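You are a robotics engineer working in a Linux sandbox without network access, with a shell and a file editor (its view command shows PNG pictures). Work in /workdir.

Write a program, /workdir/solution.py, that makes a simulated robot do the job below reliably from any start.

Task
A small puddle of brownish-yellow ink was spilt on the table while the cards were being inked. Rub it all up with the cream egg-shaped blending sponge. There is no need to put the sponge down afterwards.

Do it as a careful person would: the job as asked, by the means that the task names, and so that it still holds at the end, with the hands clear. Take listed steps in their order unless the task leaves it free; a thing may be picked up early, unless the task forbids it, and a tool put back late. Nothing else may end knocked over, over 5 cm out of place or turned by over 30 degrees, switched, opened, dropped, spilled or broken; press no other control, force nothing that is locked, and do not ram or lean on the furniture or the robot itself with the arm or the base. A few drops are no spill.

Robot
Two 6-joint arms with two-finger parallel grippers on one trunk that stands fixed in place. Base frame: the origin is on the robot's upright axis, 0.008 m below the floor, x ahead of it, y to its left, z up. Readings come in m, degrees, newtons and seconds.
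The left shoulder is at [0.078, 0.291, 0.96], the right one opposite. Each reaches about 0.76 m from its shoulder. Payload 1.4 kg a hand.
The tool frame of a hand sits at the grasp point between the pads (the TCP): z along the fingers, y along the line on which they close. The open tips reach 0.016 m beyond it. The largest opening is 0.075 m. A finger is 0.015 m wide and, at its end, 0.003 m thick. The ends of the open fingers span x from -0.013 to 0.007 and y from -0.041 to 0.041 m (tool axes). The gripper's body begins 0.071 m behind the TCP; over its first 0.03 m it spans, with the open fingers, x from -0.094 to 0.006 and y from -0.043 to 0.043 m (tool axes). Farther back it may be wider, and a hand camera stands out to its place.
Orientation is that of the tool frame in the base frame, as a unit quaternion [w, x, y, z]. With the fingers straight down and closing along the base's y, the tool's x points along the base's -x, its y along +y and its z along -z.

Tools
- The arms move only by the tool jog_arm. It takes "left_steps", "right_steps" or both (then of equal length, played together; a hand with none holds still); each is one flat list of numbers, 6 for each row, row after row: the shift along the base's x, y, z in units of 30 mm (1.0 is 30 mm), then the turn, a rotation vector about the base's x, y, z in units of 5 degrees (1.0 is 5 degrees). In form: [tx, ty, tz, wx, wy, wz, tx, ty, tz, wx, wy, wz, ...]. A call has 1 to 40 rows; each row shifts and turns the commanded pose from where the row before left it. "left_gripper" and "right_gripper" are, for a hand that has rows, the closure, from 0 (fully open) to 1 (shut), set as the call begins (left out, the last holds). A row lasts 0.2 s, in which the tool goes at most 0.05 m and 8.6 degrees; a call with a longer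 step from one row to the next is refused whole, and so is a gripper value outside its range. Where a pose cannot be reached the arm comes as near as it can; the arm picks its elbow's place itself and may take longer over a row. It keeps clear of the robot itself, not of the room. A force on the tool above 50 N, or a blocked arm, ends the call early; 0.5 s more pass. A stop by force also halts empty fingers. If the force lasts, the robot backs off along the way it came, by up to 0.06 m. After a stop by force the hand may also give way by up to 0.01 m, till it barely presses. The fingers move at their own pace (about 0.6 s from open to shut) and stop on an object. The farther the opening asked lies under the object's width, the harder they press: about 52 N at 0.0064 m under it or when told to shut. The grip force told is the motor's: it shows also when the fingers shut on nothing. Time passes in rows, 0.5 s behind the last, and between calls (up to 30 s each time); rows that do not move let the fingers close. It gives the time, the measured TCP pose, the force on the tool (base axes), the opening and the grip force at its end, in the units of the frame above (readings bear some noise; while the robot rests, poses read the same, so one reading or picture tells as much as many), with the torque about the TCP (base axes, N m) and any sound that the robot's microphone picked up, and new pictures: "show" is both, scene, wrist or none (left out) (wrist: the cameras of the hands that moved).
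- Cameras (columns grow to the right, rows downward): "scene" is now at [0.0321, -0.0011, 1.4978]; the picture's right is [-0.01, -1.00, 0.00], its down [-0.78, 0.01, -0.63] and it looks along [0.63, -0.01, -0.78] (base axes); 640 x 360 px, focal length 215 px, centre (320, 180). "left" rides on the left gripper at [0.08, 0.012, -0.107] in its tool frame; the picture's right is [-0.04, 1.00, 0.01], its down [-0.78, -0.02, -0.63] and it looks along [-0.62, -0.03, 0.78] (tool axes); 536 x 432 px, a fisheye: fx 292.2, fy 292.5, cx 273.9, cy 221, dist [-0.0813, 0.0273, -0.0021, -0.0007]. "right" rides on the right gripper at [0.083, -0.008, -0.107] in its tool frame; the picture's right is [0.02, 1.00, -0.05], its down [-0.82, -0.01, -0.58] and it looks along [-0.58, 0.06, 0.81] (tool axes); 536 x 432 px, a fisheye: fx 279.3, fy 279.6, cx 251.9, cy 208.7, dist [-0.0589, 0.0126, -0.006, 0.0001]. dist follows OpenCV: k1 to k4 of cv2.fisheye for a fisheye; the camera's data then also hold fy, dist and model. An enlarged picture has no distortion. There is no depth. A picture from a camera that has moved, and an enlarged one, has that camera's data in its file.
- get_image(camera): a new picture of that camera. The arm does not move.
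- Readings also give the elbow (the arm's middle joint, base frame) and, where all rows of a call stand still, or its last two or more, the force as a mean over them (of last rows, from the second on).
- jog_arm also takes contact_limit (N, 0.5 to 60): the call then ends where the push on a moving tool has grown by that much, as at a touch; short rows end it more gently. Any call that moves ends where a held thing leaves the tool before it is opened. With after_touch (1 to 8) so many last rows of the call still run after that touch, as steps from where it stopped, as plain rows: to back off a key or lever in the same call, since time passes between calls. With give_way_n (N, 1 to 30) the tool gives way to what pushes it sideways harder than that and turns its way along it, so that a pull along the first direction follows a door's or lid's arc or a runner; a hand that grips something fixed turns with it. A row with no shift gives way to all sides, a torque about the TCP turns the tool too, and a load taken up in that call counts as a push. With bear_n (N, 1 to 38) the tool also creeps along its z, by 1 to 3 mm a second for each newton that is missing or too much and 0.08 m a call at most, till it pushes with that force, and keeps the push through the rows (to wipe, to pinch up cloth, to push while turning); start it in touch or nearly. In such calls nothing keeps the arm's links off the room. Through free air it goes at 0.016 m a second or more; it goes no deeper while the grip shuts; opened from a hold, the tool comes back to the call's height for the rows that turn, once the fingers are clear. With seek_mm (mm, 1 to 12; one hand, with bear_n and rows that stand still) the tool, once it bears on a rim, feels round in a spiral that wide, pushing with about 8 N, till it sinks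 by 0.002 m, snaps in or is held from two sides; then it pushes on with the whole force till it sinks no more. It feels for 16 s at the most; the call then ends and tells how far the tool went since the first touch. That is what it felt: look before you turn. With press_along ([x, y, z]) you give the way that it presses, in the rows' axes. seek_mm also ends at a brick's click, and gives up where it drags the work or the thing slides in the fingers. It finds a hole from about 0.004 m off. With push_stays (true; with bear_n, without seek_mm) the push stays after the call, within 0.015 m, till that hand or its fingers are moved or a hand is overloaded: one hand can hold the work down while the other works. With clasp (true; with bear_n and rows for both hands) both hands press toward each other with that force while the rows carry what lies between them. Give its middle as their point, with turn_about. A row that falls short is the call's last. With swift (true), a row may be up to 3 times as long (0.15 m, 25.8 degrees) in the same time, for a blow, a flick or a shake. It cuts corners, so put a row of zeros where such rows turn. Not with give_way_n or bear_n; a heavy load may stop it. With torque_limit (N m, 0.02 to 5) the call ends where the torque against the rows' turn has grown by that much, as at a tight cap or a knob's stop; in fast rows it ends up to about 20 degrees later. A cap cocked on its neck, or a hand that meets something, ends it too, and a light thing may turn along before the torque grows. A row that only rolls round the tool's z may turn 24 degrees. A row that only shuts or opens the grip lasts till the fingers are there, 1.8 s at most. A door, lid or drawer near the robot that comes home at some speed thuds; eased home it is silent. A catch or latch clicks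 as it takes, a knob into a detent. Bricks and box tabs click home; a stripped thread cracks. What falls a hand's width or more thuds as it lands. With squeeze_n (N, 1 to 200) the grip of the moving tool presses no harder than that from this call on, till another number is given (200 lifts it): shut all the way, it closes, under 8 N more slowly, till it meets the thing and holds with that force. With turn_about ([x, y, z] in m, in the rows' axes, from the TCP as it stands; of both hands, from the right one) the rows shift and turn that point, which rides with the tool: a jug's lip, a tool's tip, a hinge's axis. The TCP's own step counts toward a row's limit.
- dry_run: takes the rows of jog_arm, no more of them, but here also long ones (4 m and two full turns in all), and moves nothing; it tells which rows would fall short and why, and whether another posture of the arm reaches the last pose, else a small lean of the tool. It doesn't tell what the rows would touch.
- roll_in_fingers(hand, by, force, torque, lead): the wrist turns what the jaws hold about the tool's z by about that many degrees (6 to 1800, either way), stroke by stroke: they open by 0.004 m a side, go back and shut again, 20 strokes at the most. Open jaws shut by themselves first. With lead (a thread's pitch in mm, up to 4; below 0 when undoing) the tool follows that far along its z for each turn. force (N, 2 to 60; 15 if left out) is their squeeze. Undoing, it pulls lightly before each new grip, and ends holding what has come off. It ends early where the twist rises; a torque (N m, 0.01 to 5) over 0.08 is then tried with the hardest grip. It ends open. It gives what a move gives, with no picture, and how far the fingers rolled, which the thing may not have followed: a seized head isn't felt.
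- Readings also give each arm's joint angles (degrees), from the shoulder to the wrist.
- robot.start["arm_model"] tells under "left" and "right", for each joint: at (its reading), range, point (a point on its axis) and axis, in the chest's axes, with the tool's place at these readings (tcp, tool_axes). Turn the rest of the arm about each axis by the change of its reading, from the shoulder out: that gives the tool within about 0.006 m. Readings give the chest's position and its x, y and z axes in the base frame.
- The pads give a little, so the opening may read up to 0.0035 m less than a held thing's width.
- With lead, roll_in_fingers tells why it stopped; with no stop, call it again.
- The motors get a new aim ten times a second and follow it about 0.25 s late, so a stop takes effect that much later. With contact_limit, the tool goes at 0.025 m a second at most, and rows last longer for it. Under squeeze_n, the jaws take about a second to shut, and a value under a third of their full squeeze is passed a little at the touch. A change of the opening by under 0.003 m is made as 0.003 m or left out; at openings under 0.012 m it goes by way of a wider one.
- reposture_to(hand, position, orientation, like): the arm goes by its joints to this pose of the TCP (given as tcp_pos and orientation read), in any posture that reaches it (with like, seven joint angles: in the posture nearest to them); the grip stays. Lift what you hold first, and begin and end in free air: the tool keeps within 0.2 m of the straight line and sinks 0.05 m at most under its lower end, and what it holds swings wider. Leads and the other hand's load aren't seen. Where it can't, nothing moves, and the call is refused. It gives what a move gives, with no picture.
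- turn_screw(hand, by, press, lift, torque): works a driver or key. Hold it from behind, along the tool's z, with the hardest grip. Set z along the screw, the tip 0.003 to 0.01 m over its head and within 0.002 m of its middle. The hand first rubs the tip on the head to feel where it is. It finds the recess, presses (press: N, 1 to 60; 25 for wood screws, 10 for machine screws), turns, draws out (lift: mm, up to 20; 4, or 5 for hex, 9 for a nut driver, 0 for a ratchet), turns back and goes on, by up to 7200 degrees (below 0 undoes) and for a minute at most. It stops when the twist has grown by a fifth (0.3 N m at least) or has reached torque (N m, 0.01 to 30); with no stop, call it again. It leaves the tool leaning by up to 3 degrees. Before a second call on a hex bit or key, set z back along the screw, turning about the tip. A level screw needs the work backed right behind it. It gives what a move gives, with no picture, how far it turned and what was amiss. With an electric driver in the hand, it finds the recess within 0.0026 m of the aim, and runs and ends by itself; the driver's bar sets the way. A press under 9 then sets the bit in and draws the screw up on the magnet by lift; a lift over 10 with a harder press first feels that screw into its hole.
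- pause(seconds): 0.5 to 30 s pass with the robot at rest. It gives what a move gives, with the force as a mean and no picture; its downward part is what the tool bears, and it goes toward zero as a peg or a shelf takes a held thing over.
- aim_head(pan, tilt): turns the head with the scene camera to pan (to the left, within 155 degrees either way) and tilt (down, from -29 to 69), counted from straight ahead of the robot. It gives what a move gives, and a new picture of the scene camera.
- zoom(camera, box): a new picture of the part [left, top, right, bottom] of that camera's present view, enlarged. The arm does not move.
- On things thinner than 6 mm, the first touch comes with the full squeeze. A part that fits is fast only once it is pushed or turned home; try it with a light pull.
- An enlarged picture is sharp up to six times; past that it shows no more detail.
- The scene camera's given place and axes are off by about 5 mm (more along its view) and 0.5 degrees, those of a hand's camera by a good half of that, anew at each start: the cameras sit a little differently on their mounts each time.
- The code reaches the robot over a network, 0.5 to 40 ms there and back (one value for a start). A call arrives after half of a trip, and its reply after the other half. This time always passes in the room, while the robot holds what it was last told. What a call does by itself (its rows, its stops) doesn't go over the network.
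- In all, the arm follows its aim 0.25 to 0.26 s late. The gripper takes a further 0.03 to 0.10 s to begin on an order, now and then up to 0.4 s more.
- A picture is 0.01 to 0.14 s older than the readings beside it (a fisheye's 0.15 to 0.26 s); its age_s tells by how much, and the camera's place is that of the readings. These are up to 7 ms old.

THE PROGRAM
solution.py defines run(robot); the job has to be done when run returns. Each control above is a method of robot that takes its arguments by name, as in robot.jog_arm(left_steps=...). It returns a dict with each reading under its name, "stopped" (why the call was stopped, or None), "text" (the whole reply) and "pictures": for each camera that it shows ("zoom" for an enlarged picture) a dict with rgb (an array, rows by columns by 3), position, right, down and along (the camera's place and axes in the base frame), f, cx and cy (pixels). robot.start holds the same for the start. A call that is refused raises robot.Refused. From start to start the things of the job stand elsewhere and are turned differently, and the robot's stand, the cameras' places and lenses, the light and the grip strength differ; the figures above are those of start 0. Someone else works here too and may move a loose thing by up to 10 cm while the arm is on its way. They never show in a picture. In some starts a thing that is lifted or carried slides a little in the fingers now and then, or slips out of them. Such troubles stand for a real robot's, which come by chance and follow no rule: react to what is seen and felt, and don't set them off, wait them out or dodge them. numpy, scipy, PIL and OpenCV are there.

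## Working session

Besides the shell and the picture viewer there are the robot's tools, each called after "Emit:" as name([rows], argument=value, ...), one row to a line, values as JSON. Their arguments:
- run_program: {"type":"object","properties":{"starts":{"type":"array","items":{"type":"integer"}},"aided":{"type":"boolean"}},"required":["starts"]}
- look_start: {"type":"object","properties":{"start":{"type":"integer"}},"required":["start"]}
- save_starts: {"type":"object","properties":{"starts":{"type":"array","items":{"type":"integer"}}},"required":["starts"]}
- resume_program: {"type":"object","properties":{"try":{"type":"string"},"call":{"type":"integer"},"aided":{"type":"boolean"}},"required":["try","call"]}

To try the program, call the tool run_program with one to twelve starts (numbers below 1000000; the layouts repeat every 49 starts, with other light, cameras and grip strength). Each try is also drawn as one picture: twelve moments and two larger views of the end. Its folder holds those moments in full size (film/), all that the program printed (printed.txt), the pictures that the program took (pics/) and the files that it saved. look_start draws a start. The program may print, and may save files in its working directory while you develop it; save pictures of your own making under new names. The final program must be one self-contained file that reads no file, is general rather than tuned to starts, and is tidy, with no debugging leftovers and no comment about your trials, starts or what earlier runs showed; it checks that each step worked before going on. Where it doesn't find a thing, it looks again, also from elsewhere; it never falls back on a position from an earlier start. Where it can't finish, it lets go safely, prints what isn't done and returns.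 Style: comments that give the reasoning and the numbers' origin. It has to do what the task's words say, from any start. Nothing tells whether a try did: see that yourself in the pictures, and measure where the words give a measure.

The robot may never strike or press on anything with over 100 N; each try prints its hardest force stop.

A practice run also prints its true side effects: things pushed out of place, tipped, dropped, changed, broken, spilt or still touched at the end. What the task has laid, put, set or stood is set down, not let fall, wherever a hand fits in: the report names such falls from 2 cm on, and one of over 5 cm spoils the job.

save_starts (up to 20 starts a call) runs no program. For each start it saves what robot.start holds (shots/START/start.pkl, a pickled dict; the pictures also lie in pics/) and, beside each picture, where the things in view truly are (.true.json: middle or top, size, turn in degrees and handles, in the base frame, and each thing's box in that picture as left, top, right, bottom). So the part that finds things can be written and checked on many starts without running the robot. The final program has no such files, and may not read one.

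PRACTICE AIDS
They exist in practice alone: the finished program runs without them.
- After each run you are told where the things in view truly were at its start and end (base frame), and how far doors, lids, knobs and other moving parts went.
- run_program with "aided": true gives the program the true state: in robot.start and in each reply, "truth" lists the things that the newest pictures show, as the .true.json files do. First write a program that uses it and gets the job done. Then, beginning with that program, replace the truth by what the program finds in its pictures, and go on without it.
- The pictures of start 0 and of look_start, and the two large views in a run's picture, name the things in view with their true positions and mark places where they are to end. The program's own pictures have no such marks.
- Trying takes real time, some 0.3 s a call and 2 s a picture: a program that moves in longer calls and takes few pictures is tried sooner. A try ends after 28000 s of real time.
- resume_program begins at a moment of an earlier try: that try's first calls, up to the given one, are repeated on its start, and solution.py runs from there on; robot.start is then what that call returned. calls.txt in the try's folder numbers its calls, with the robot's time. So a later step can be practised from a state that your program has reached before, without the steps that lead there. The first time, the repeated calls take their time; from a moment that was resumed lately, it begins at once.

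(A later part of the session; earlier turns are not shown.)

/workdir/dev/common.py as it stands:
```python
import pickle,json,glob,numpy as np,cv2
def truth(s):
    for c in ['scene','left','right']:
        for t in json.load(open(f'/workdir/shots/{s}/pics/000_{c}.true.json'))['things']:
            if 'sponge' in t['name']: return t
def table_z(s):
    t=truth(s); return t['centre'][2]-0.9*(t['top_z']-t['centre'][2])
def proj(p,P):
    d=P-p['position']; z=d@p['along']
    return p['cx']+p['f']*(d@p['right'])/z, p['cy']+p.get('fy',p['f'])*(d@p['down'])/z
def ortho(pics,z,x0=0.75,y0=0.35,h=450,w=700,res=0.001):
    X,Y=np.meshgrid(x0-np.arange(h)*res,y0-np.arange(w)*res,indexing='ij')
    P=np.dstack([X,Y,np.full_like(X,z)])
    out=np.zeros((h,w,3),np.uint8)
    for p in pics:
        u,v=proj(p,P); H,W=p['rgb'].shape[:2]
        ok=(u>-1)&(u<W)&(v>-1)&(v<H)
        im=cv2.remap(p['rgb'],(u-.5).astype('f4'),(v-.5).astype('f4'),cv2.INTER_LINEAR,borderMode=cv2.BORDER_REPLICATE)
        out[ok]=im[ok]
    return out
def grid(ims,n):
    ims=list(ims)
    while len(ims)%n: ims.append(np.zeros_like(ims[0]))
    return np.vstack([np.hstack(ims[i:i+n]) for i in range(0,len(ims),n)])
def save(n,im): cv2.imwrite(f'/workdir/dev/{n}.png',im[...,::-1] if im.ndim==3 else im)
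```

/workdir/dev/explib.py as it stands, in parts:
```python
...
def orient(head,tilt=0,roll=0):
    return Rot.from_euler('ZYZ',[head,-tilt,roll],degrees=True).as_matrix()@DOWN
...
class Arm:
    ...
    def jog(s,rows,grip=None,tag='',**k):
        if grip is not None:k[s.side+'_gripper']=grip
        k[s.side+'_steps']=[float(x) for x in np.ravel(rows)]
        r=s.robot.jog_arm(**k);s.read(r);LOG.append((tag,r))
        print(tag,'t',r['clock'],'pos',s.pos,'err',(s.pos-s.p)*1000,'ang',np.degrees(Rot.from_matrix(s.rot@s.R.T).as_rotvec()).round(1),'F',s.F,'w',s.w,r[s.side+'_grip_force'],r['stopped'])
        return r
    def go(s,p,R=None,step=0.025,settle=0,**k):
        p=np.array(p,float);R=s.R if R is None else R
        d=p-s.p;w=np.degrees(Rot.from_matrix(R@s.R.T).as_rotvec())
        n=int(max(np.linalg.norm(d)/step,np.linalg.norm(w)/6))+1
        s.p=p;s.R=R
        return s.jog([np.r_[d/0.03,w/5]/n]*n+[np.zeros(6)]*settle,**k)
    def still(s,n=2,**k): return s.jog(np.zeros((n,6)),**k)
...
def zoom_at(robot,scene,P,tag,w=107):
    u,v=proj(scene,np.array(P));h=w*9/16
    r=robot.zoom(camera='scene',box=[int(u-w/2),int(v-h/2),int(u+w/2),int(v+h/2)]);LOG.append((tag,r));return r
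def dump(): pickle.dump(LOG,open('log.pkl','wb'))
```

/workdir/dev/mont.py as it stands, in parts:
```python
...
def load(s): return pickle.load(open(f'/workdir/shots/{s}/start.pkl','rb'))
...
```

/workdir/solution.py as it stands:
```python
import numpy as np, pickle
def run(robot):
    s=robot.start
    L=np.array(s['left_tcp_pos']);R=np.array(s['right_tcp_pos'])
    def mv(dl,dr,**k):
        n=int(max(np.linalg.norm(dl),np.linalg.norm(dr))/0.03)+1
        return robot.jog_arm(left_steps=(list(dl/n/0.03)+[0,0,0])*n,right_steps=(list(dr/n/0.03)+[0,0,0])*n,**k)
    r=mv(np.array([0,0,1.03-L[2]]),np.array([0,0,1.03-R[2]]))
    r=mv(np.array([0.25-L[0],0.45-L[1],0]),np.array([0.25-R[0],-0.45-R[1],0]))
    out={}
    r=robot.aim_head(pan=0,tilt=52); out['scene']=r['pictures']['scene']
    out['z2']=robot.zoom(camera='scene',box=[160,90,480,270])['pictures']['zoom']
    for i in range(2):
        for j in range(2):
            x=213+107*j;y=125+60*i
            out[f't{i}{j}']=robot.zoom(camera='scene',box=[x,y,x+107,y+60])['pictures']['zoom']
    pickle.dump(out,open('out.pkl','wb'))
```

Emit:
run_program(starts=[12,15,16,18,21,23,25,28,31,32,33,37])

```text
start 12: the program ran to its end; ended at 4 s after 8 calls; force stops 0; side effects: none; picture: runs/006_start12/film.png
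truly, at the start (base frame, m): egg-shaped blending sponge middle [0.571, -0.053, 0.927]; hello stamp middle [0.577, -0.583, 0.92], turned -103.0 degrees; grey powdered gift tag middle [0.551, -0.689, 0.908], turned -71.0 degrees
truly, at the end (base frame, m): egg-shaped blending sponge middle [0.571, -0.053, 0.927]; hello stamp middle [0.577, -0.583, 0.92], turned -103.0 degrees; grey powdered gift tag middle [0.551, -0.689, 0.908], turned -71.0 degrees; thanks stamp middle [0.668, -0.546, 0.92], turned -120.0 degrees

start 15: the program ran to its end; ended at 4 s after 8 calls; force stops 0; side effects: none; picture: runs/006_start15/film.png
truly, at the start (base frame, m): egg-shaped blending sponge middle [0.449, -0.119, 0.956]; hello stamp middle [0.668, -0.562, 0.949], turned -61.0 degrees
truly, at the end (base frame, m): egg-shaped blending sponge middle [0.449, -0.119, 0.956]; hello stamp middle [0.668, -0.562, 0.949], turned -61.0 degrees

start 16: the program ran to its end; ended at 5 s after 8 calls; force stops 0; side effects: none; picture: runs/006_start16/film.png
truly, at the start (base frame, m): egg-shaped blending sponge middle [0.641, -0.092, 0.835]; hello stamp middle [0.671, -0.493, 0.829], turned -119.0 degrees
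truly, at the end (base frame, m): egg-shaped blending sponge middle [0.641, -0.092, 0.835]

start 18: the program ran to its end; ended at 4 s after 8 calls; force stops 0; side effects: none; picture: runs/006_start18/film.png
truly, at the start (base frame, m): egg-shaped blending sponge middle [0.579, -0.026, 0.945]; hello stamp middle [0.63, -0.462, 0.937], turned -35.0 degrees
truly, at the end (base frame, m): egg-shaped blending sponge middle [0.579, -0.026, 0.945]; hello stamp middle [0.63, -0.462, 0.937], turned -35.0 degrees

start 21: the program ran to its end; ended at 5 s after 8 calls; force stops 0; side effects: none; picture: runs/006_start21/film.png
truly, at the start (base frame, m): egg-shaped blending sponge middle [0.545, -0.053, 0.934]
truly, at the end (base frame, m): egg-shaped blending sponge middle [0.545, -0.053, 0.934]

start 23: the program ran to its end; ended at 5 s after 8 calls; force stops 0; side effects: none; picture: runs/006_start23/film.png
truly, at the start (base frame, m): egg-shaped blending sponge middle [0.619, -0.166, 0.923]; hello stamp middle [0.672, -0.526, 0.916], turned -140.0 degrees
truly, at the end (base frame, m): egg-shaped blending sponge middle [0.619, -0.166, 0.923]; hello stamp middle [0.672, -0.526, 0.916], turned -140.0 degrees

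start 25: the program ran to its end; ended at 5 s after 8 calls; force stops 0; side effects: none; picture: runs/006_start25/film.png
truly, at the start (base frame, m): egg-shaped blending sponge middle [0.662, -0.163, 0.923]; hello stamp middle [0.621, -0.623, 0.916], turned -65.0 degrees
truly, at the end (base frame, m): egg-shaped blending sponge middle [0.662, -0.163, 0.923]; hello stamp middle [0.621, -0.623, 0.916], turned -65.0 degrees

start 28: the program ran to its end; ended at 4 s after 8 calls; force stops 0; side effects: none; picture: runs/006_start28/film.png
truly, at the start (base frame, m): egg-shaped blending sponge middle [0.389, -0.193, 0.96]; hello stamp middle [0.557, -0.672, 0.953], turned -106.0 degrees; black fine-liner pen middle [0.695, 0.479, 0.945], turned -89.0 degrees; brown powdered gift tag middle [0.563, -0.74, 0.94], turned -101.0 degrees
truly, at the end (base frame, m): egg-shaped blending sponge middle [0.389, -0.193, 0.96]; hello stamp middle [0.557, -0.672, 0.953], turned -106.0 degrees; brown powdered gift tag middle [0.563, -0.74, 0.94], turned -101.0 degrees; black fine-liner pen middle [0.695, 0.479, 0.945], turned -89.0 degrees

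start 31: the program ran to its end; ended at 5 s after 8 calls; force stops 0; side effects: none; picture: runs/006_start31/film.png
truly, at the start (base frame, m): egg-shaped blending sponge middle [0.358, -0.042, 0.84]
truly, at the end (base frame, m): egg-shaped blending sponge middle [0.358, -0.042, 0.84]; hello stamp middle [0.483, -0.522, 0.833], turned -107.0 degrees; thanks stamp middle [0.597, -0.508, 0.833], turned -51.0 degrees; brown powdered gift tag middle [0.584, -0.611, 0.822], turned -82.0 degrees; black fine-liner pen middle [0.646, 0.423, 0.827], turned -132.0 degrees; grey powdered gift tag middle [0.588, -0.648, 0.822], turned -147.0 degrees

start 32: the program ran to its end; ended at 5 s after 8 calls; force stops 0; side effects: none; picture: runs/006_start32/film.png
truly, at the start (base frame, m): egg-shaped blending sponge middle [0.585, 0.029, 0.863]; hello stamp middle [0.619, -0.424, 0.856], turned -111.0 degrees; thanks stamp middle [0.7, -0.449, 0.856], turned -99.0 degrees; black fine-liner pen middle [0.713, 0.508, 0.849], turned -137.0 degrees; brown powdered gift tag middle [0.691, -0.541, 0.845], turned -72.0 degrees; grey powdered gift tag middle [0.684, -0.561, 0.845], turned -94.0 degrees; fine-liner cap middle [0.749, 0.468, 0.85], turned -137.0 degrees; foam-taped card layer middle [0.795, -0.272, 0.846], turned -93.0 degrees; clear piercing ruler middle [0.797, -0.281, 0.848], turned -164.0 degrees; oblong card blank middle [0.672, 0.649, 0.845], turned -68.0 degrees
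truly, at the end (base frame, m): egg-shaped blending sponge middle [0.585, 0.029, 0.863]; hello stamp middle [0.619, -0.424, 0.856], turned -111.0 degrees

start 33: the program ran to its end; ended at 5 s after 8 calls; force stops 0; side effects: none; picture: runs/006_start33/film.png
truly, at the start (base frame, m): egg-shaped blending sponge middle [0.587, -0.083, 0.834]; hello stamp middle [0.663, -0.471, 0.828], turned -127.0 degrees
truly, at the end (base frame, m): egg-shaped blending sponge middle [0.587, -0.083, 0.834]

start 37: the program ran to its end; ended at 5 s after 8 calls; force stops 0; side effects: none; picture: runs/006_start37/film.png
truly, at the start (base frame, m): egg-shaped blending sponge middle [0.544, -0.068, 0.919]; hello stamp middle [0.636, -0.562, 0.912], turned -133.0 degrees; thanks stamp middle [0.705, -0.48, 0.912], turned -91.0 degrees
truly, at the end (base frame, m): egg-shaped blending sponge middle [0.544, -0.068, 0.919]; hello stamp middle [0.636, -0.562, 0.912], turned -133.0 degrees
```

```bash
cd /workdir/dev; python3 -c "
from common import *
ims=[]
for s in [12, 15, 16, 18, 21, 23, 25, 28, 31, 32, 33, 37]:
    o=pickle.load(open(f'../runs/006_start{s}/out.pkl','rb'))
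    im=ortho([o[k] for k in o],table_z(s),y0=0.3,w=600,h=500,x0=0.8)
    im=cv2.resize(im,None,fx=.6,fy=.6,interpolation=cv2.INTER_AREA)
    cv2.putText(im,str(s),(5,20),0,0.7,(255,255,255),2); ims.append(im)
save('a',grid(ims,4))
L=pickle.load(open('../runs/005_start0/log.pkl','rb'))
ims=[cv2.resize(r['pictures'].get('left',r['pictures'].get('zoom'))['rgb'],(536,432)) for t,r in L if t in('hover','wz','hover2','at','lift','wipe')]
save('b',grid(ims,3))
"
```

```text
(no output)
```

View /workdir/dev/a.png

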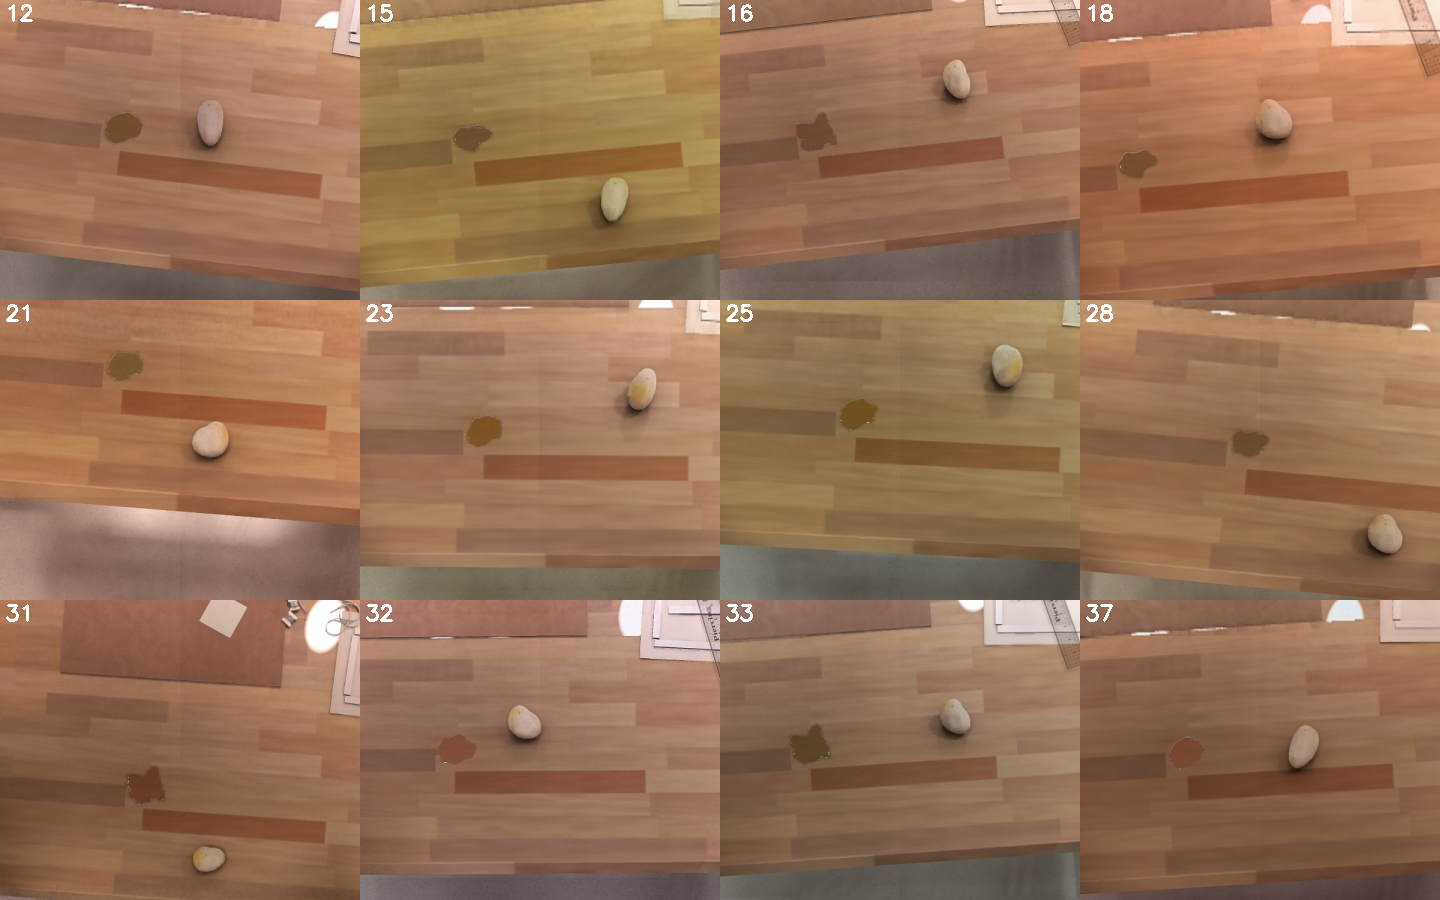

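View /workdir/dev/b.png

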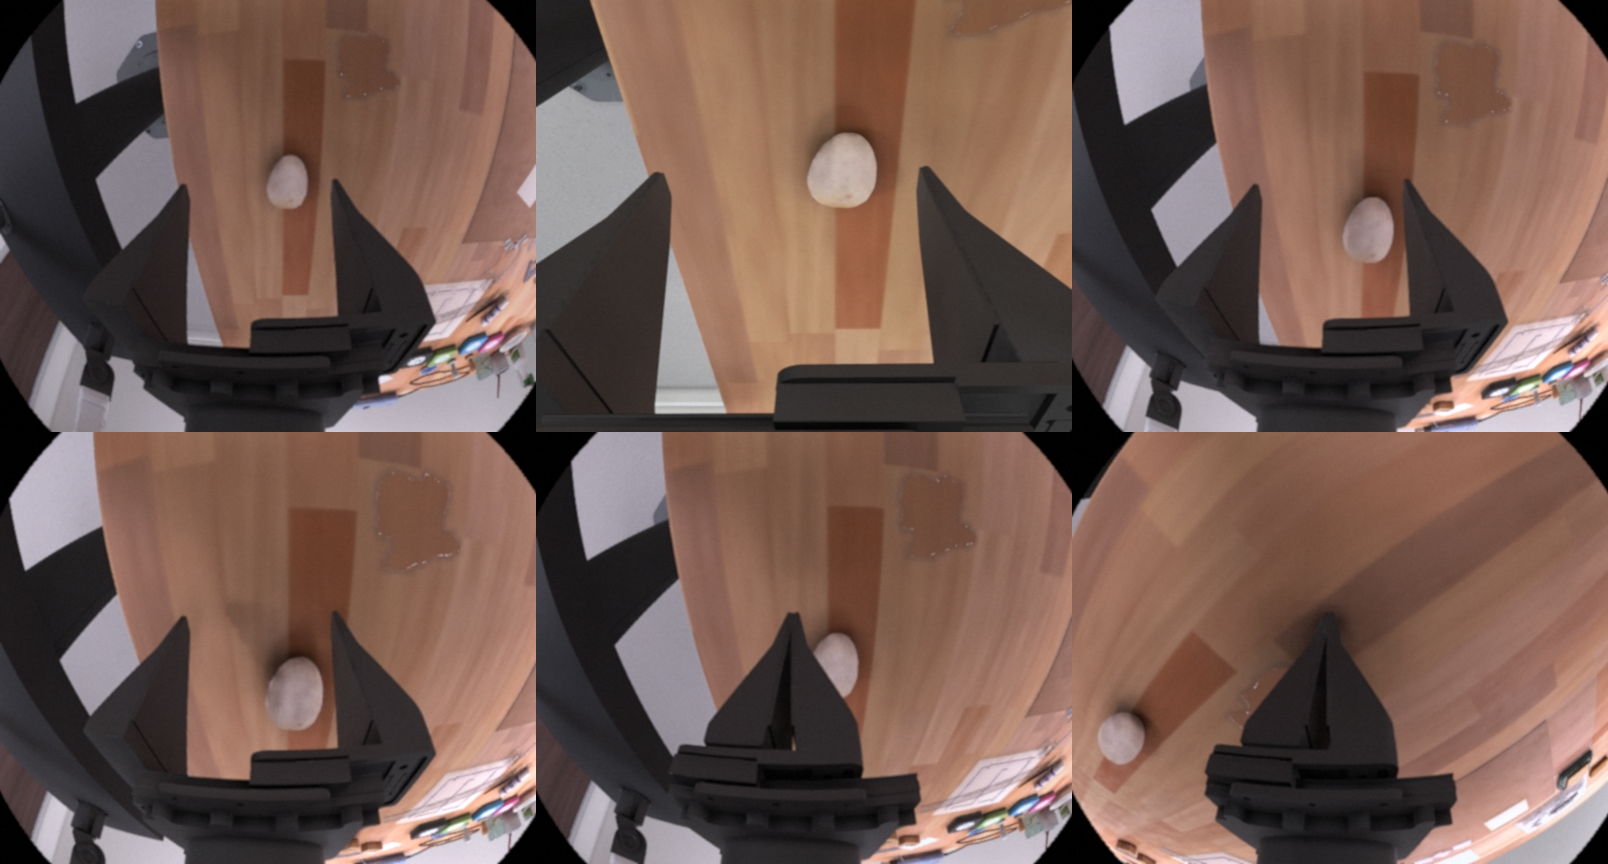

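View /workdir/runs/005_start0/film.png

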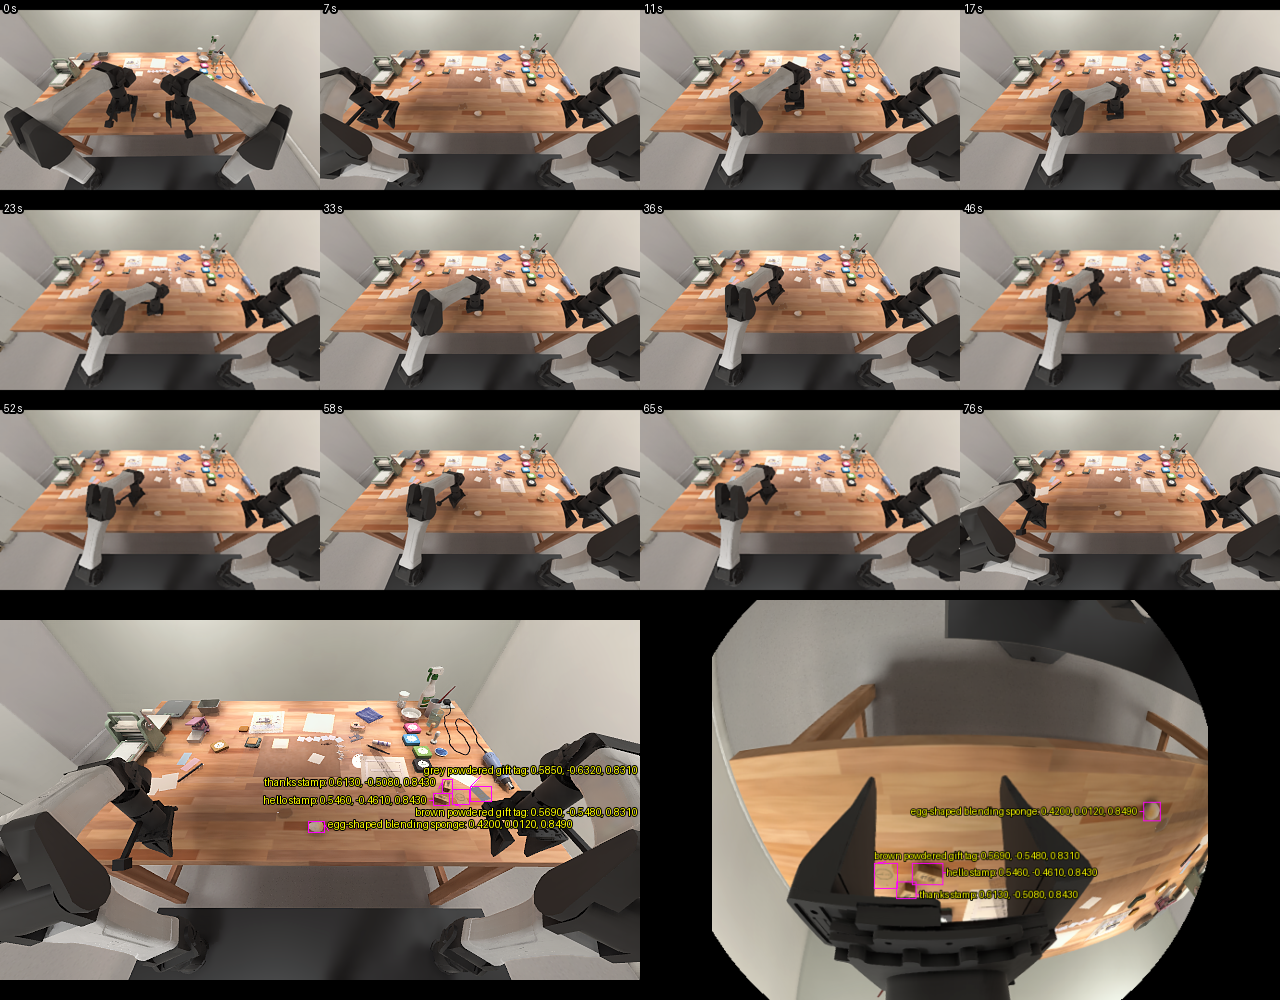

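```bash
cd /workdir; cat > dev/kin.py <<'E'
import numpy as np
from scipy.spatial.transform import Rotation as Rot
DOWN=np.diag([-1.,1,-1])
UPPER,FORE,BEND,DROP,HUB=0.264,np.hypot(.245,.06),np.arctan2(.06,.245),0.074,0.02
WRIST=np.array([-0.044,0,-0.1663])
def foot(side): return np.array([0.06,0.3 if side=='left' else -0.3,0.96])
def ik(side,pos,rot):
    w=pos+rot@WRIST-foot(side);az=np.arctan2(w[1],w[0])
    pitch,sway,roll=Rot.from_matrix(Rot.from_euler('z',-az).as_matrix()@rot@DOWN).as_euler('YXZ')
    r=np.hypot(w[0],w[1])-HUB+DROP*np.sin(pitch);h=w[2]+DROP*np.cos(pitch);span=np.hypot(r,h)
    e=np.arccos(np.clip((span**2-UPPER**2-FORE**2)/(2*UPPER*FORE),-1,1))
    q2=np.arctan2(r,h)-np.arctan2(FORE*np.sin(e),UPPER+FORE*np.cos(e));q3=e+BEND
    return np.degrees([az,q2,q3,np.pi+pitch-q2-q3,sway,roll]),span
def fk(side,q):
    az,q2,q3,q4,sway,roll=np.radians(q);pitch=q2+q3+q4-np.pi
    r=HUB+UPPER*np.sin(q2)+FORE*np.sin(q2+q3-BEND)-DROP*np.sin(pitch)
    h=UPPER*np.cos(q2)+FORE*np.cos(q2+q3-BEND)-DROP*np.cos(pitch)
    rot=(Rot.from_euler('z',az)*Rot.from_euler('YXZ',[pitch,sway,roll])).as_matrix()@DOWN
    return foot(side)+[r*np.cos(az),r*np.sin(az),h]-rot@WRIST,rot
def travel(A,p,R,settle=0,**k):
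    p=np.array(p,float);q0,_=ik(A.side,A.p,A.R);q1,sp=ik(A.side,p,R);print('q',q1.round(0),sp)
    n=int(max(np.abs(q1-q0).max()/4,np.linalg.norm(p-A.p)/0.025))+1
    P=[fk(A.side,q0+(q1-q0)*i/n) for i in range(n+1)]
    rows=[np.r_[(b[0]-a[0])/0.03,np.degrees(Rot.from_matrix(b[1]@a[1].T).as_rotvec())/5] for a,b in zip(P,P[1:])]
    A.p=p;A.R=R
    return A.jog(rows+[np.zeros(6)]*settle,**k)
E
cd dev; python3 -c "
from explib import *
from kin import *
q,s=ik('left',np.array([0.4638, 0.1793, 0.8444]),Rot.from_quat([-0.024, 0.311, 0.948, 0.058],scalar_first=True).as_matrix());print(q,s,fk('left',q)[0])
for dz in [0,0.06]: print(ik('left',np.array([0.42,0.012,0.849+dz]),orient(-104,8)))
print(ik('left',np.array([0.492,0.128,0.891]),orient(-22,20)))
"; cd ..
cat dev/explib.py dev/kin.py - > solution.py <<'E'
def sp(r,A):
    for t in r['truth']:
        if 'sponge' in t['name']: print('   sponge',t['centre'],'in tool',(A.rot.T@(t['centre']-A.pos)*1000).round(1),t.get('top_z'),t.get('corners'))
def run(robot):
  try:
    L=Arm(robot,'left');R=Arm(robot,'right')
    travel(R,[0.25,-0.45,1.025],DOWN,tag='park');travel(L,[0.25,0.45,1.025],DOWN,tag='park')
    r=robot.aim_head(pan=0,tilt=52);scene=r['pictures']['scene']
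    c=np.array([0.42,0.008,0.849]);pud=np.array([0.492,0.128,0.831])
    zoom_at(robot,scene,pud,'before')
    A=L
    sp(travel(A,c+[0,0,0.06],orient(-104,8),tag='hover',show='both',settle=2),A)
    A.go(c+[0,0,0.008],tag='at',settle=2,step=0.01)
    sp(A.go(A.p+(c+[0,0,0.008]-A.pos),tag='at',show='both',settle=2),A)
    for sq in [3,8,15,30,200]:
        r=A.still(8,grip=1,squeeze_n=sq,tag=f'sq{sq}',show='wrist');sp(r,A)
    sp(A.go(c+[0,0,0.06],tag='lift',show='both',settle=2),A)
    W=orient(-22,20)
    sp(travel(A,pud+[0,0,0.04],W,tag='over',show='both',settle=2),A)
    for i in range(10):
        r=A.go(A.p-[0,0,0.004],tag='dn',settle=3)
    sp(A.still(tag='pressed',show='both'),A)
    A.go(A.p+[0,0,0.06],tag='up');travel(A,[0.3,0.35,1.0],DOWN,tag='away')
    zoom_at(robot,scene,pud,'dab')
    travel(A,pud+[0,0.045,0.06],W,tag='over');A.go(pud+[0,0.045,0.03],tag='over')
    r=A.still(10,bear_n=4,press_along=[0,0,-1],tag='bear')
    sp(A.go(A.p+[0,-0.09,0],step=0.008,bear_n=4,press_along=[0,0,-1],tag='wipe',show='both'),A)
    A.go(A.p+[0,0,0.06],tag='up',show='wrist');travel(A,[0.3,0.35,1.0],DOWN,tag='away')
    zoom_at(robot,scene,pud,'stroke')
  finally: dump()
E
```

```text
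[-20.7861  51.6668  62.1516  69.2494   6.5167 -15.3643] 0.4709145637539629 [0.4638 0.1793 0.8444]
(array([-40.9239,  48.1297,  65.3426,  62.8864,  -7.1281, -62.8492]), np.float64(0.46484432561519134))
(array([-40.9239,  47.0897,  53.5098,  75.7593,  -7.1281, -62.8492]), np.float64(0.4855089536053277))
(array([-21.6999,  36.048 ,  77.2039,  46.7483,  -0.1027,  -0.282 ]), np.float64(0.4391640227760012))
```

Emit:
run_program(starts=[0], aided=true)

```text
start 0: the program ran to its end; ended at 68 s after 35 calls; force stops 0; side effects: sponge is still touched; picture: runs/007_start0/film.png
truly, at the start (base frame, m): egg-shaped blending sponge middle [0.42, 0.012, 0.849]
truly, at the end (base frame, m): egg-shaped blending sponge middle [0.307, 0.348, 0.961]; hello stamp middle [0.546, -0.461, 0.843], turned -118.0 degrees; brown powdered gift tag middle [0.569, -0.548, 0.831], turned -88.0 degrees; thanks stamp middle [0.613, -0.508, 0.843], turned -26.0 degrees; grey powdered gift tag middle [0.585, -0.632, 0.831], turned -72.0 degrees
3 -1.5  0.7] w 0.0062 52.0 None
dn t 40.3 pos [0.4907 0.1261 0.8587] err [-1.3 -1.9 -0.3] ang [ 0.1  0.1 -0.7] F [ 3.5 -2.3  0.7] w 0.0062 52.3 None
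dn t 41.6 pos [0.4913 0.1259 0.8576] err [-0.7 -2.1  2.6] ang [ 0.1  0.1 -0.7] F [ 3.8 -2.4  1.7] w 0.0062 52.5 None
dn t 42.9 pos [0.4917 0.1255 0.8558] err [-0.3 -2.5  4.8] ang [-0.1 -0.2 -0.7] F [ 3.1 -1.5  2.3] w 0.0062 51.8 None
dn t 44.2 pos [0.4923 0.1254 0.8547] err [ 0.3 -2.6  7.7] ang [-0.2 -0.4 -0.7] F [ 2.4 -1.4  4. ] w 0.0062 52.2 None
dn t 45.5 pos [0.4934 0.1256 0.8533] err [ 1.4 -2.4 10.3] ang [-0.2 -0.6 -0.6] F [ 4.  -1.7  5. ] w 0.0062 51.8 None
dn t 46.8 pos [0.4934 0.1255 0.8525] err [ 1.4 -2.5 13.5] ang [-0.4 -0.7 -0.7] F [ 3.9 -1.9  7.1] w 0.0062 51.3 None
dn t 48.1 pos [0.494  0.1253 0.8517] err [ 2.  -2.7 16.7] ang [-0.4 -1.  -0.8] F [ 3.6 -2.7  7.6] w 0.0064 52.0 None
dn t 49.5 pos [0.4942 0.125  0.8512] err [ 2.2 -3.  20.2] ang [-0.5 -1.2 -0.6] F [ 2.7 -0.2  8.7] w 0.0064 52.1 None
pressed t 50.4 pos [0.4942 0.125  0.8512] err [ 2.2 -3.  20.2] ang [-0.5 -1.2 -0.6] F [ 1.8 -0.9  8.9] w 0.0064 52.4 None
   sponge [0.501, 0.125, 0.846] in tool [-4.   2.6  7.1] 0.868 [[0.525, 0.122, 0.844], [0.475, 0.14, 0.841], [0.472, 0.134, 0.842], [0.518, 0.109, 0.846]]
up t 51.5 pos [0.4875 0.1276 0.879 ] err [ -4.5  -0.4 -12. ] ang [ 0.5  1.4 -0.7] F [-2.3  1.9 -3.7] w 0.0062 52.4 None
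q [ 10.   4.  96.  80.   0. -10.] 0.38805847133268323
away t 54.6 pos [0.3033 0.3508 0.9986] err [ 3.3  0.8 -1.4] ang [ 0.1 -0.2 -0.1] F [3.9 0.1 1.4] w 0.0062 51.7 None
q [-16.  33.  83.  45.  -2.  -5.] 0.4258670290151051
over t 57.5 pos [0.4897 0.1753 0.8924] err [-2.3  2.3  1.4] ang [0.4 0.2 0. ] F [ 2.   0.5 -0.3] w 0.0062 51.8 None
over t 58.4 pos [0.4935 0.1739 0.8674] err [1.5 0.9 6.4] ang [ 0.2 -0.6 -0.1] F [0.9 0.7 1.7] w 0.0062 51.9 None
bear t 61.0 pos [0.4951 0.1736 0.8546] err [ 3.1  0.6 -6.4] ang [ 0.  -1.2  0. ] F [0.  1.7 3.5] w 0.0062 52.4 None
wipe t 63.9 pos [0.5036 0.105  0.8523] err [11.6 22.  -8.7] ang [ 3.1 -3.1  1.3] F [-4.6  6.6  5.4] w 0.0062 51.7 None
   sponge [0.513, 0.111, 0.847] in tool [-4.   8.5  8. ] 0.869 [[0.537, 0.11, 0.846], [0.487, 0.125, 0.842], [0.486, 0.114, 0.846], [0.531, 0.096, 0.852]]
up t 65.0 pos [0.4904 0.0863 0.8854] err [ -1.6   3.3 -35.6] ang [ 0.9  0.3 -0.2] F [ 1.3 -0.8 -0.9] w 0.0062 52.1 None
q [ 10.   4.  96.  80.   0. -10.] 0.38805847133268323
away t 68.4 pos [0.3015 0.35   0.9693] err [  1.5   0.  -30.7] ang [ 0.3 -0.1 -0.1] F [7.  0.8 2.8] w 0.0062 51.6 None
```

```bash
cd /workdir; sed -n 6,28p runs/007_start0/printed.txt | cut -c1-150; cd dev; python3 -c "
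from common import *
L=pickle.load(open('../runs/007_start0/log.pkl','rb'))
ims=[cv2.resize(r['pictures']['left']['rgb'][90:290,160:360],(400,400)) for t,r in L if t in('at','sq3','sq8','sq200','over','pressed','wipe','up','lift') and 'left' in r['pictures']]
ims+=[cv2.resize(r['pictures']['zoom']['rgb'][80:280,220:420],(400,400)) for t,r in L if t in('before','dab','stroke')]
save('b',grid(ims,4))
"
```

```text
hover t 13.8 pos [0.4212 0.0084 0.9114] err [1.2 0.4 2.4] ang [-0.2 -0.5  0.4] F [ 1.3 -1.3  1.6] w 0.075 0.1 None
   sponge [0.42, 0.012, 0.849] in tool [11.9 -2.6 61.3] 0.869 [[0.435, 0.03, 0.85], [0.416, 0.038, 0.845], [0.403, -0.003, 0.852], [0.427, -0.01, 0.85
at t 15.9 pos [0.4205 0.0082 0.86  ] err [0.5 0.2 3. ] ang [ 0.  -0.4  0.4] F [ 1.7 -1.5  1.9] w 0.075 0.1 None
at t 17.0 pos [0.4207 0.0077 0.8583] err [ 1.2 -0.1  4.3] ang [-0.1 -0.4  0.3] F [ 1.7 -1.2  1.6] w 0.075 0.1 None
   sponge [0.42, 0.012, 0.849] in tool [ 5.3 -1.8  8.6] 0.869 [[0.435, 0.03, 0.85], [0.416, 0.038, 0.845], [0.403, -0.003, 0.852], [0.427, -0.01, 0.85
sq3 t 22.2 pos [0.421  0.0079 0.8567] err [1.5 0.1 2.7] ang [-0.1 -0.4  0.2] F [-0.4  0.5  0.6] w 0.0279 2.3 None
   sponge [0.422, 0.011, 0.849] in tool [4.3 0.2 7.2] 0.869 [[0.435, 0.033, 0.846], [0.419, 0.036, 0.848], [0.407, -0.008, 0.85], [0.429, -0.012, 0.85
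sq8 t 24.3 pos [0.4209 0.0079 0.8566] err [1.4 0.1 2.6] ang [-0.1 -0.4  0.2] F [-1.2  0.8  0.8] w 0.0183 5.1 None
   sponge [0.422, 0.011, 0.849] in tool [4.3 0.3 7.1] 0.87 [[0.435, 0.034, 0.846], [0.419, 0.037, 0.848], [0.407, -0.008, 0.85], [0.425, -0.014, 0.849
sq15 t 26.4 pos [0.4209 0.0079 0.8567] err [1.4 0.1 2.7] ang [-0.1 -0.4  0.2] F [-0.7  0.6  0.4] w 0.0138 9.0 None
   sponge [0.422, 0.011, 0.849] in tool [4.3 0.3 7.2] 0.87 [[0.435, 0.034, 0.846], [0.419, 0.037, 0.848], [0.409, -0.011, 0.851], [0.425, -0.014, 0.84
sq30 t 28.5 pos [0.421  0.0081 0.8566] err [1.5 0.3 2.6] ang [-0.2 -0.3  0.2] F [-1.1  1.5  0.9] w 0.0082 28.9 None
   sponge [0.422, 0.011, 0.849] in tool [4.1 0.2 7.1] 0.871 [[0.435, 0.034, 0.846], [0.425, 0.04, 0.85], [0.41, -0.011, 0.851], [0.423, -0.015, 0.851]
sq200 t 30.7 pos [0.4208 0.008  0.8566] err [1.3 0.2 2.6] ang [-0.2 -0.3  0.2] F [-1.9  0.7  0. ] w 0.0062 52.0 None
   sponge [0.422, 0.011, 0.849] in tool [4.2 0.4 7.1] 0.871 [[0.435, 0.034, 0.846], [0.425, 0.04, 0.85], [0.409, -0.01, 0.851], [0.422, -0.015, 0.851]
lift t 32.2 pos [0.4207 0.0091 0.9093] err [0.7 1.1 0.3] ang [-0.  -0.2  0.1] F [-0.6  0.8 -0.7] w 0.0062 51.8 None
   sponge [0.422, 0.011, 0.901] in tool [3.3 0.8 7.9] 0.923 [[0.434, 0.034, 0.898], [0.425, 0.041, 0.902], [0.409, -0.01, 0.903], [0.422, -0.014, 0.90
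q [-22.  37.  80.  43.  -0.  -0.] 0.4317299543849181
over t 36.3 pos [0.4897 0.1266 0.8651] err [-2.3 -1.4 -5.9] ang [ 0.3  0.7 -0.7] F [ 5.5 -2.1 -0.4] w 0.0062 51.8 None
   sponge [0.497, 0.126, 0.856] in tool [-3.6  2.3 10.9] 0.879 [[0.521, 0.124, 0.855], [0.472, 0.141, 0.85], [0.469, 0.135, 0.851], [0.514, 0.11, 0.85
dn t 37.6 pos [0.4903 0.1263 0.8634] err [-1.7 -1.7 -3.6] ang [ 0.2  0.6 -0.7] F [ 3.8 -2.4  0.2] w 0.0062 52.3 None
dn t 39.0 pos [0.4907 0.1261 0.8605] err [-1.3 -1.9 -2.5] ang [ 0.2  0.3 -0.7] F [ 4.3 -1.5  0.7] w 0.0062 52.0 None
dn t 40.3 pos [0.4907 0.1261 0.8587] err [-1.3 -1.9 -0.3] ang [ 0.1  0.1 -0.7] F [ 3.5 -2.3  0.7] w 0.0062 52.3 None
```

View /workdir/dev/b.png

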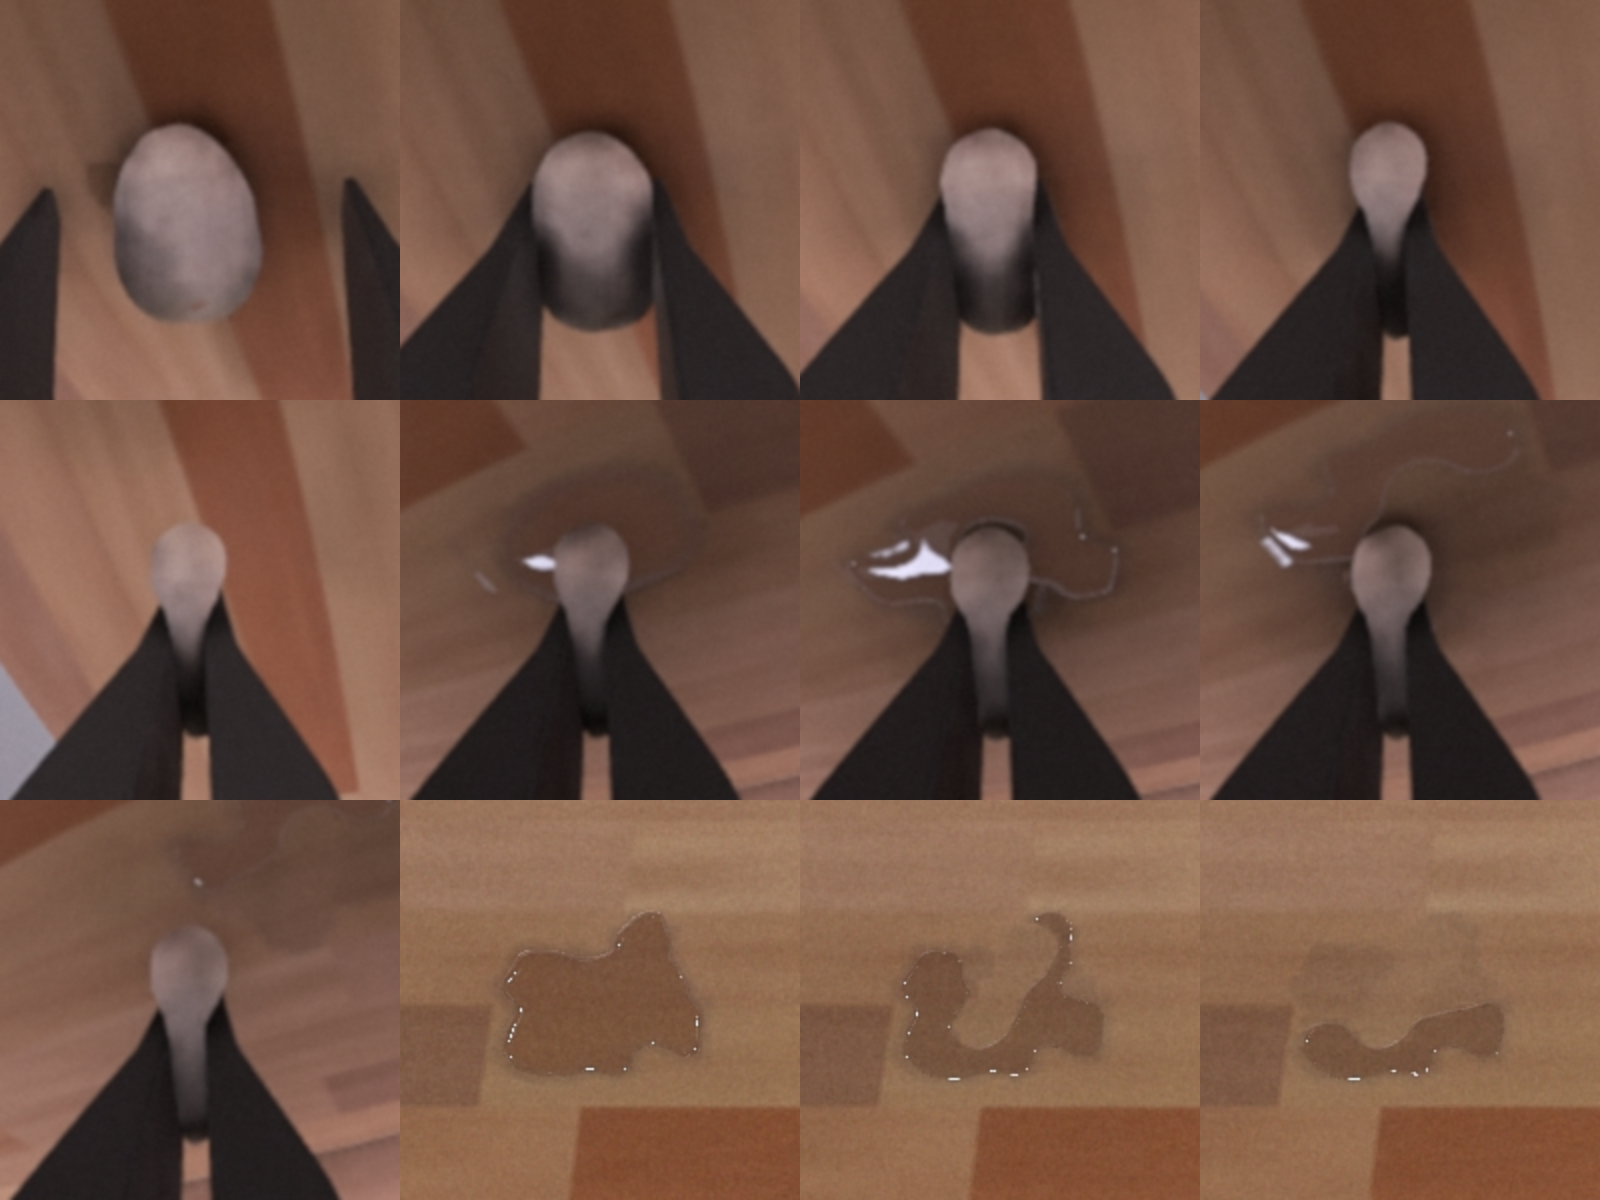

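```bash
cd /workdir/dev; cat > p1.py <<'E'
from common import *
from scipy import ndimage as ndi
def project(p,P):
    d=P-p['position'];x,y,z=d@p['right'],d@p['down'],d@p['along']
    if p.get('model')=='fisheye':
        r=np.hypot(x,y)+1e-9;t=np.arctan2(r,z);s=t*np.polyval([*p['dist'][::-1],1],t*t)/r;s=np.where(t<1.1,s,1e6)
    else: s=1/np.maximum(z,1e-6)
    return np.stack([p['cx']-.5+p['f']*x*s,p['cy']-.5+p.get('fy',p['f'])*y*s],-1)
def rays(p,uv):
    x=(uv[...,0]+.5-p['cx'])/p['f'];y=(uv[...,1]+.5-p['cy'])/p['f']
    return p['along']+x[...,None]*p['right']+y[...,None]*p['down']
def pix(h,w): return np.dstack(np.meshgrid(np.arange(w),np.arange(h))).astype(float)
def stitch(tiles):
    v=dict(position=tiles[0]['position'],right=np.array([0,-1.,0]),down=np.array([-1.,0,0]),along=np.array([0,0,-1.]),f=620.,cx=400.,cy=870.)
    P=v['position']+rays(v,pix(680,850));acc=np.zeros((680,850,3));ws=np.zeros((680,850))
    for t in tiles:
        uv=project(t,P).astype('f4');H,W=t['rgb'].shape[:2]
        w=np.clip(np.minimum(np.minimum(uv[...,0]+1,W-uv[...,0]),np.minimum(uv[...,1]+1,H-uv[...,1])),0,40)*t['f']**6
        acc+=w[...,None]*cv2.remap(t['rgb'],uv,None,cv2.INTER_LINEAR,borderMode=cv2.BORDER_REPLICATE);ws+=w
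    v['rgb']=(acc/np.maximum(ws,1e-9)[...,None]).astype('f4');return v
S=[(4,s) for s in range(12)]+[(6,s) for s in [12, 15, 16, 18, 21, 23, 25, 28, 31, 32, 33, 37]]
if __name__=='__main__':
    M={}
    for k,s in S:
        o=pickle.load(open(f'../runs/00{k}_start{s}/out.pkl','rb'));M[s]=m=stitch([o[k] for k in o if k!='scene'])
        l=np.log(cv2.GaussianBlur(m['rgb'],(0,0),1)+4);c=l[...,0]-l[...,2];g=l[...,0]-l[...,1]
        u,v=project(m,np.array(truth(s)['centre'])).astype(int)
        b=np.s_[v-60:v+40,200:600];a=np.s_[v-13:v+13,u-13:u+13]
        print(s,o['scene']['f'],'wood rb',np.percentile(c[b],[7,50,99]).round(2),'rg',np.percentile(g[b],[7,50]).round(2),'sp rb',np.percentile(c[a],[10,50,90]).round(2),'rg',np.percentile(g[a],[10,50,90]).round(2),'dB',(np.median(l[a][...,2])-np.median(l[b][...,2])).round(2))
    pickle.dump(M,open('maps.pkl','wb'))
    save('a',cv2.resize(grid([M[s]['rgb'].astype('u1') for s in [31,21,5,18]],2),None,fx=.7,fy=.7,interpolation=cv2.INTER_AREA))
E
python3 p1.py
```

```text
0 214.7 wood rb [0.49 0.58 0.9 ] rg [0.24 0.29] sp rb [0.15 0.2  0.36] rg [0.09 0.11 0.16] dB 0.58
1 229.8 wood rb [0.64 0.7  1.06] rg [0.26 0.3 ] sp rb [0.32 0.43 0.69] rg [0.15 0.18 0.24] dB 0.51
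2 228.8 wood rb [0.77 0.82 1.27] rg [0.34 0.38] sp rb [0.29 0.31 0.33] rg [0.17 0.18 0.19] dB 0.78
3 236.0 wood rb [0.74 0.82 1.17] rg [0.3  0.34] sp rb [0.43 0.55 0.84] rg [0.17 0.21 0.27] dB 0.5
4 226.9 wood rb [0.57 0.65 0.96] rg [0.35 0.39] sp rb [0.42 0.6  0.9 ] rg [0.23 0.28 0.35] dB 0.22
5 231.5 wood rb [0.52 0.6  1.  ] rg [0.31 0.35] sp rb [0.26 0.36 0.64] rg [0.19 0.23 0.32] dB 0.53
6 246.7 wood rb [0.39 0.52 0.62] rg [0.24 0.29] sp rb [0.21 0.22 0.25] rg [0.16 0.16 0.18] dB 0.55
7 238.5 wood rb [0.68 0.72 1.03] rg [0.29 0.32] sp rb [0.36 0.41 0.61] rg [0.15 0.16 0.2 ] dB 0.67
8 253.3 wood rb [0.58 0.7  1.05] rg [0.29 0.34] sp rb [0.26 0.36 0.64] rg [0.14 0.16 0.25] dB 0.57
9 295.2 wood rb [0.74 0.83 1.2 ] rg [0.32 0.37] sp rb [0.39 0.51 0.84] rg [0.19 0.23 0.33] dB 0.52
10 292.0 wood rb [0.44 0.5  0.97] rg [0.26 0.3 ] sp rb [0.16 0.18 0.22] rg [0.13 0.13 0.16] dB 0.53
11 277.8 wood rb [0.46 0.55 0.86] rg [0.26 0.3 ] sp rb [0.21 0.24 0.3 ] rg [0.15 0.16 0.18] dB 0.52
12 251.6 wood rb [0.42 0.59 0.95] rg [0.26 0.32] sp rb [0.23 0.25 0.27] rg [0.18 0.19 0.2 ] dB 0.47
15 267.9 wood rb [0.49 0.77 1.14] rg [0.11 0.23] sp rb [0.32 0.34 0.37] rg [0.06 0.06 0.07] dB 0.63
16 258.5 wood rb [0.51 0.55 0.64] rg [0.28 0.31] sp rb [0.3  0.37 0.45] rg [0.15 0.17 0.22] dB 0.23
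18 268.2 wood rb [0.56 0.69 0.81] rg [0.29 0.38] sp rb [0.38 0.41 0.44] rg [0.22 0.24 0.24] dB 0.33
21 260.4 wood rb [0.55 0.75 1.08] rg [0.27 0.37] sp rb [0.3  0.33 0.39] rg [0.17 0.18 0.19] dB 0.62
23 292.6 wood rb [0.47 0.51 0.74] rg [0.25 0.27] sp rb [0.4  0.67 0.87] rg [0.18 0.24 0.29] dB -0.08
25 243.6 wood rb [0.5  0.54 0.64] rg [0.16 0.18] sp rb [0.28 0.35 0.5 ] rg [0.07 0.11 0.14] dB 0.2
28 224.7 wood rb [0.63 0.65 0.72] rg [0.27 0.3 ] sp rb [0.31 0.35 0.41] rg [0.14 0.16 0.19] dB 0.36
31 254.7 wood rb [0.62 0.67 0.97] rg [0.3  0.33] sp rb [0.32 0.39 0.69] rg [0.15 0.16 0.24] dB 0.48
32 287.0 wood rb [0.4  0.46 0.71] rg [0.24 0.28] sp rb [0.2  0.24 0.35] rg [0.13 0.14 0.17] dB 0.44
33 224.2 wood rb [0.39 0.45 0.8 ] rg [0.2  0.23] sp rb [0.18 0.23 0.34] rg [0.08 0.11 0.16] dB 0.26
37 263.0 wood rb [0.51 0.61 0.9 ] rg [0.26 0.31] sp rb [0.28 0.29 0.31] rg [0.14 0.15 0.16] dB 0.54
```

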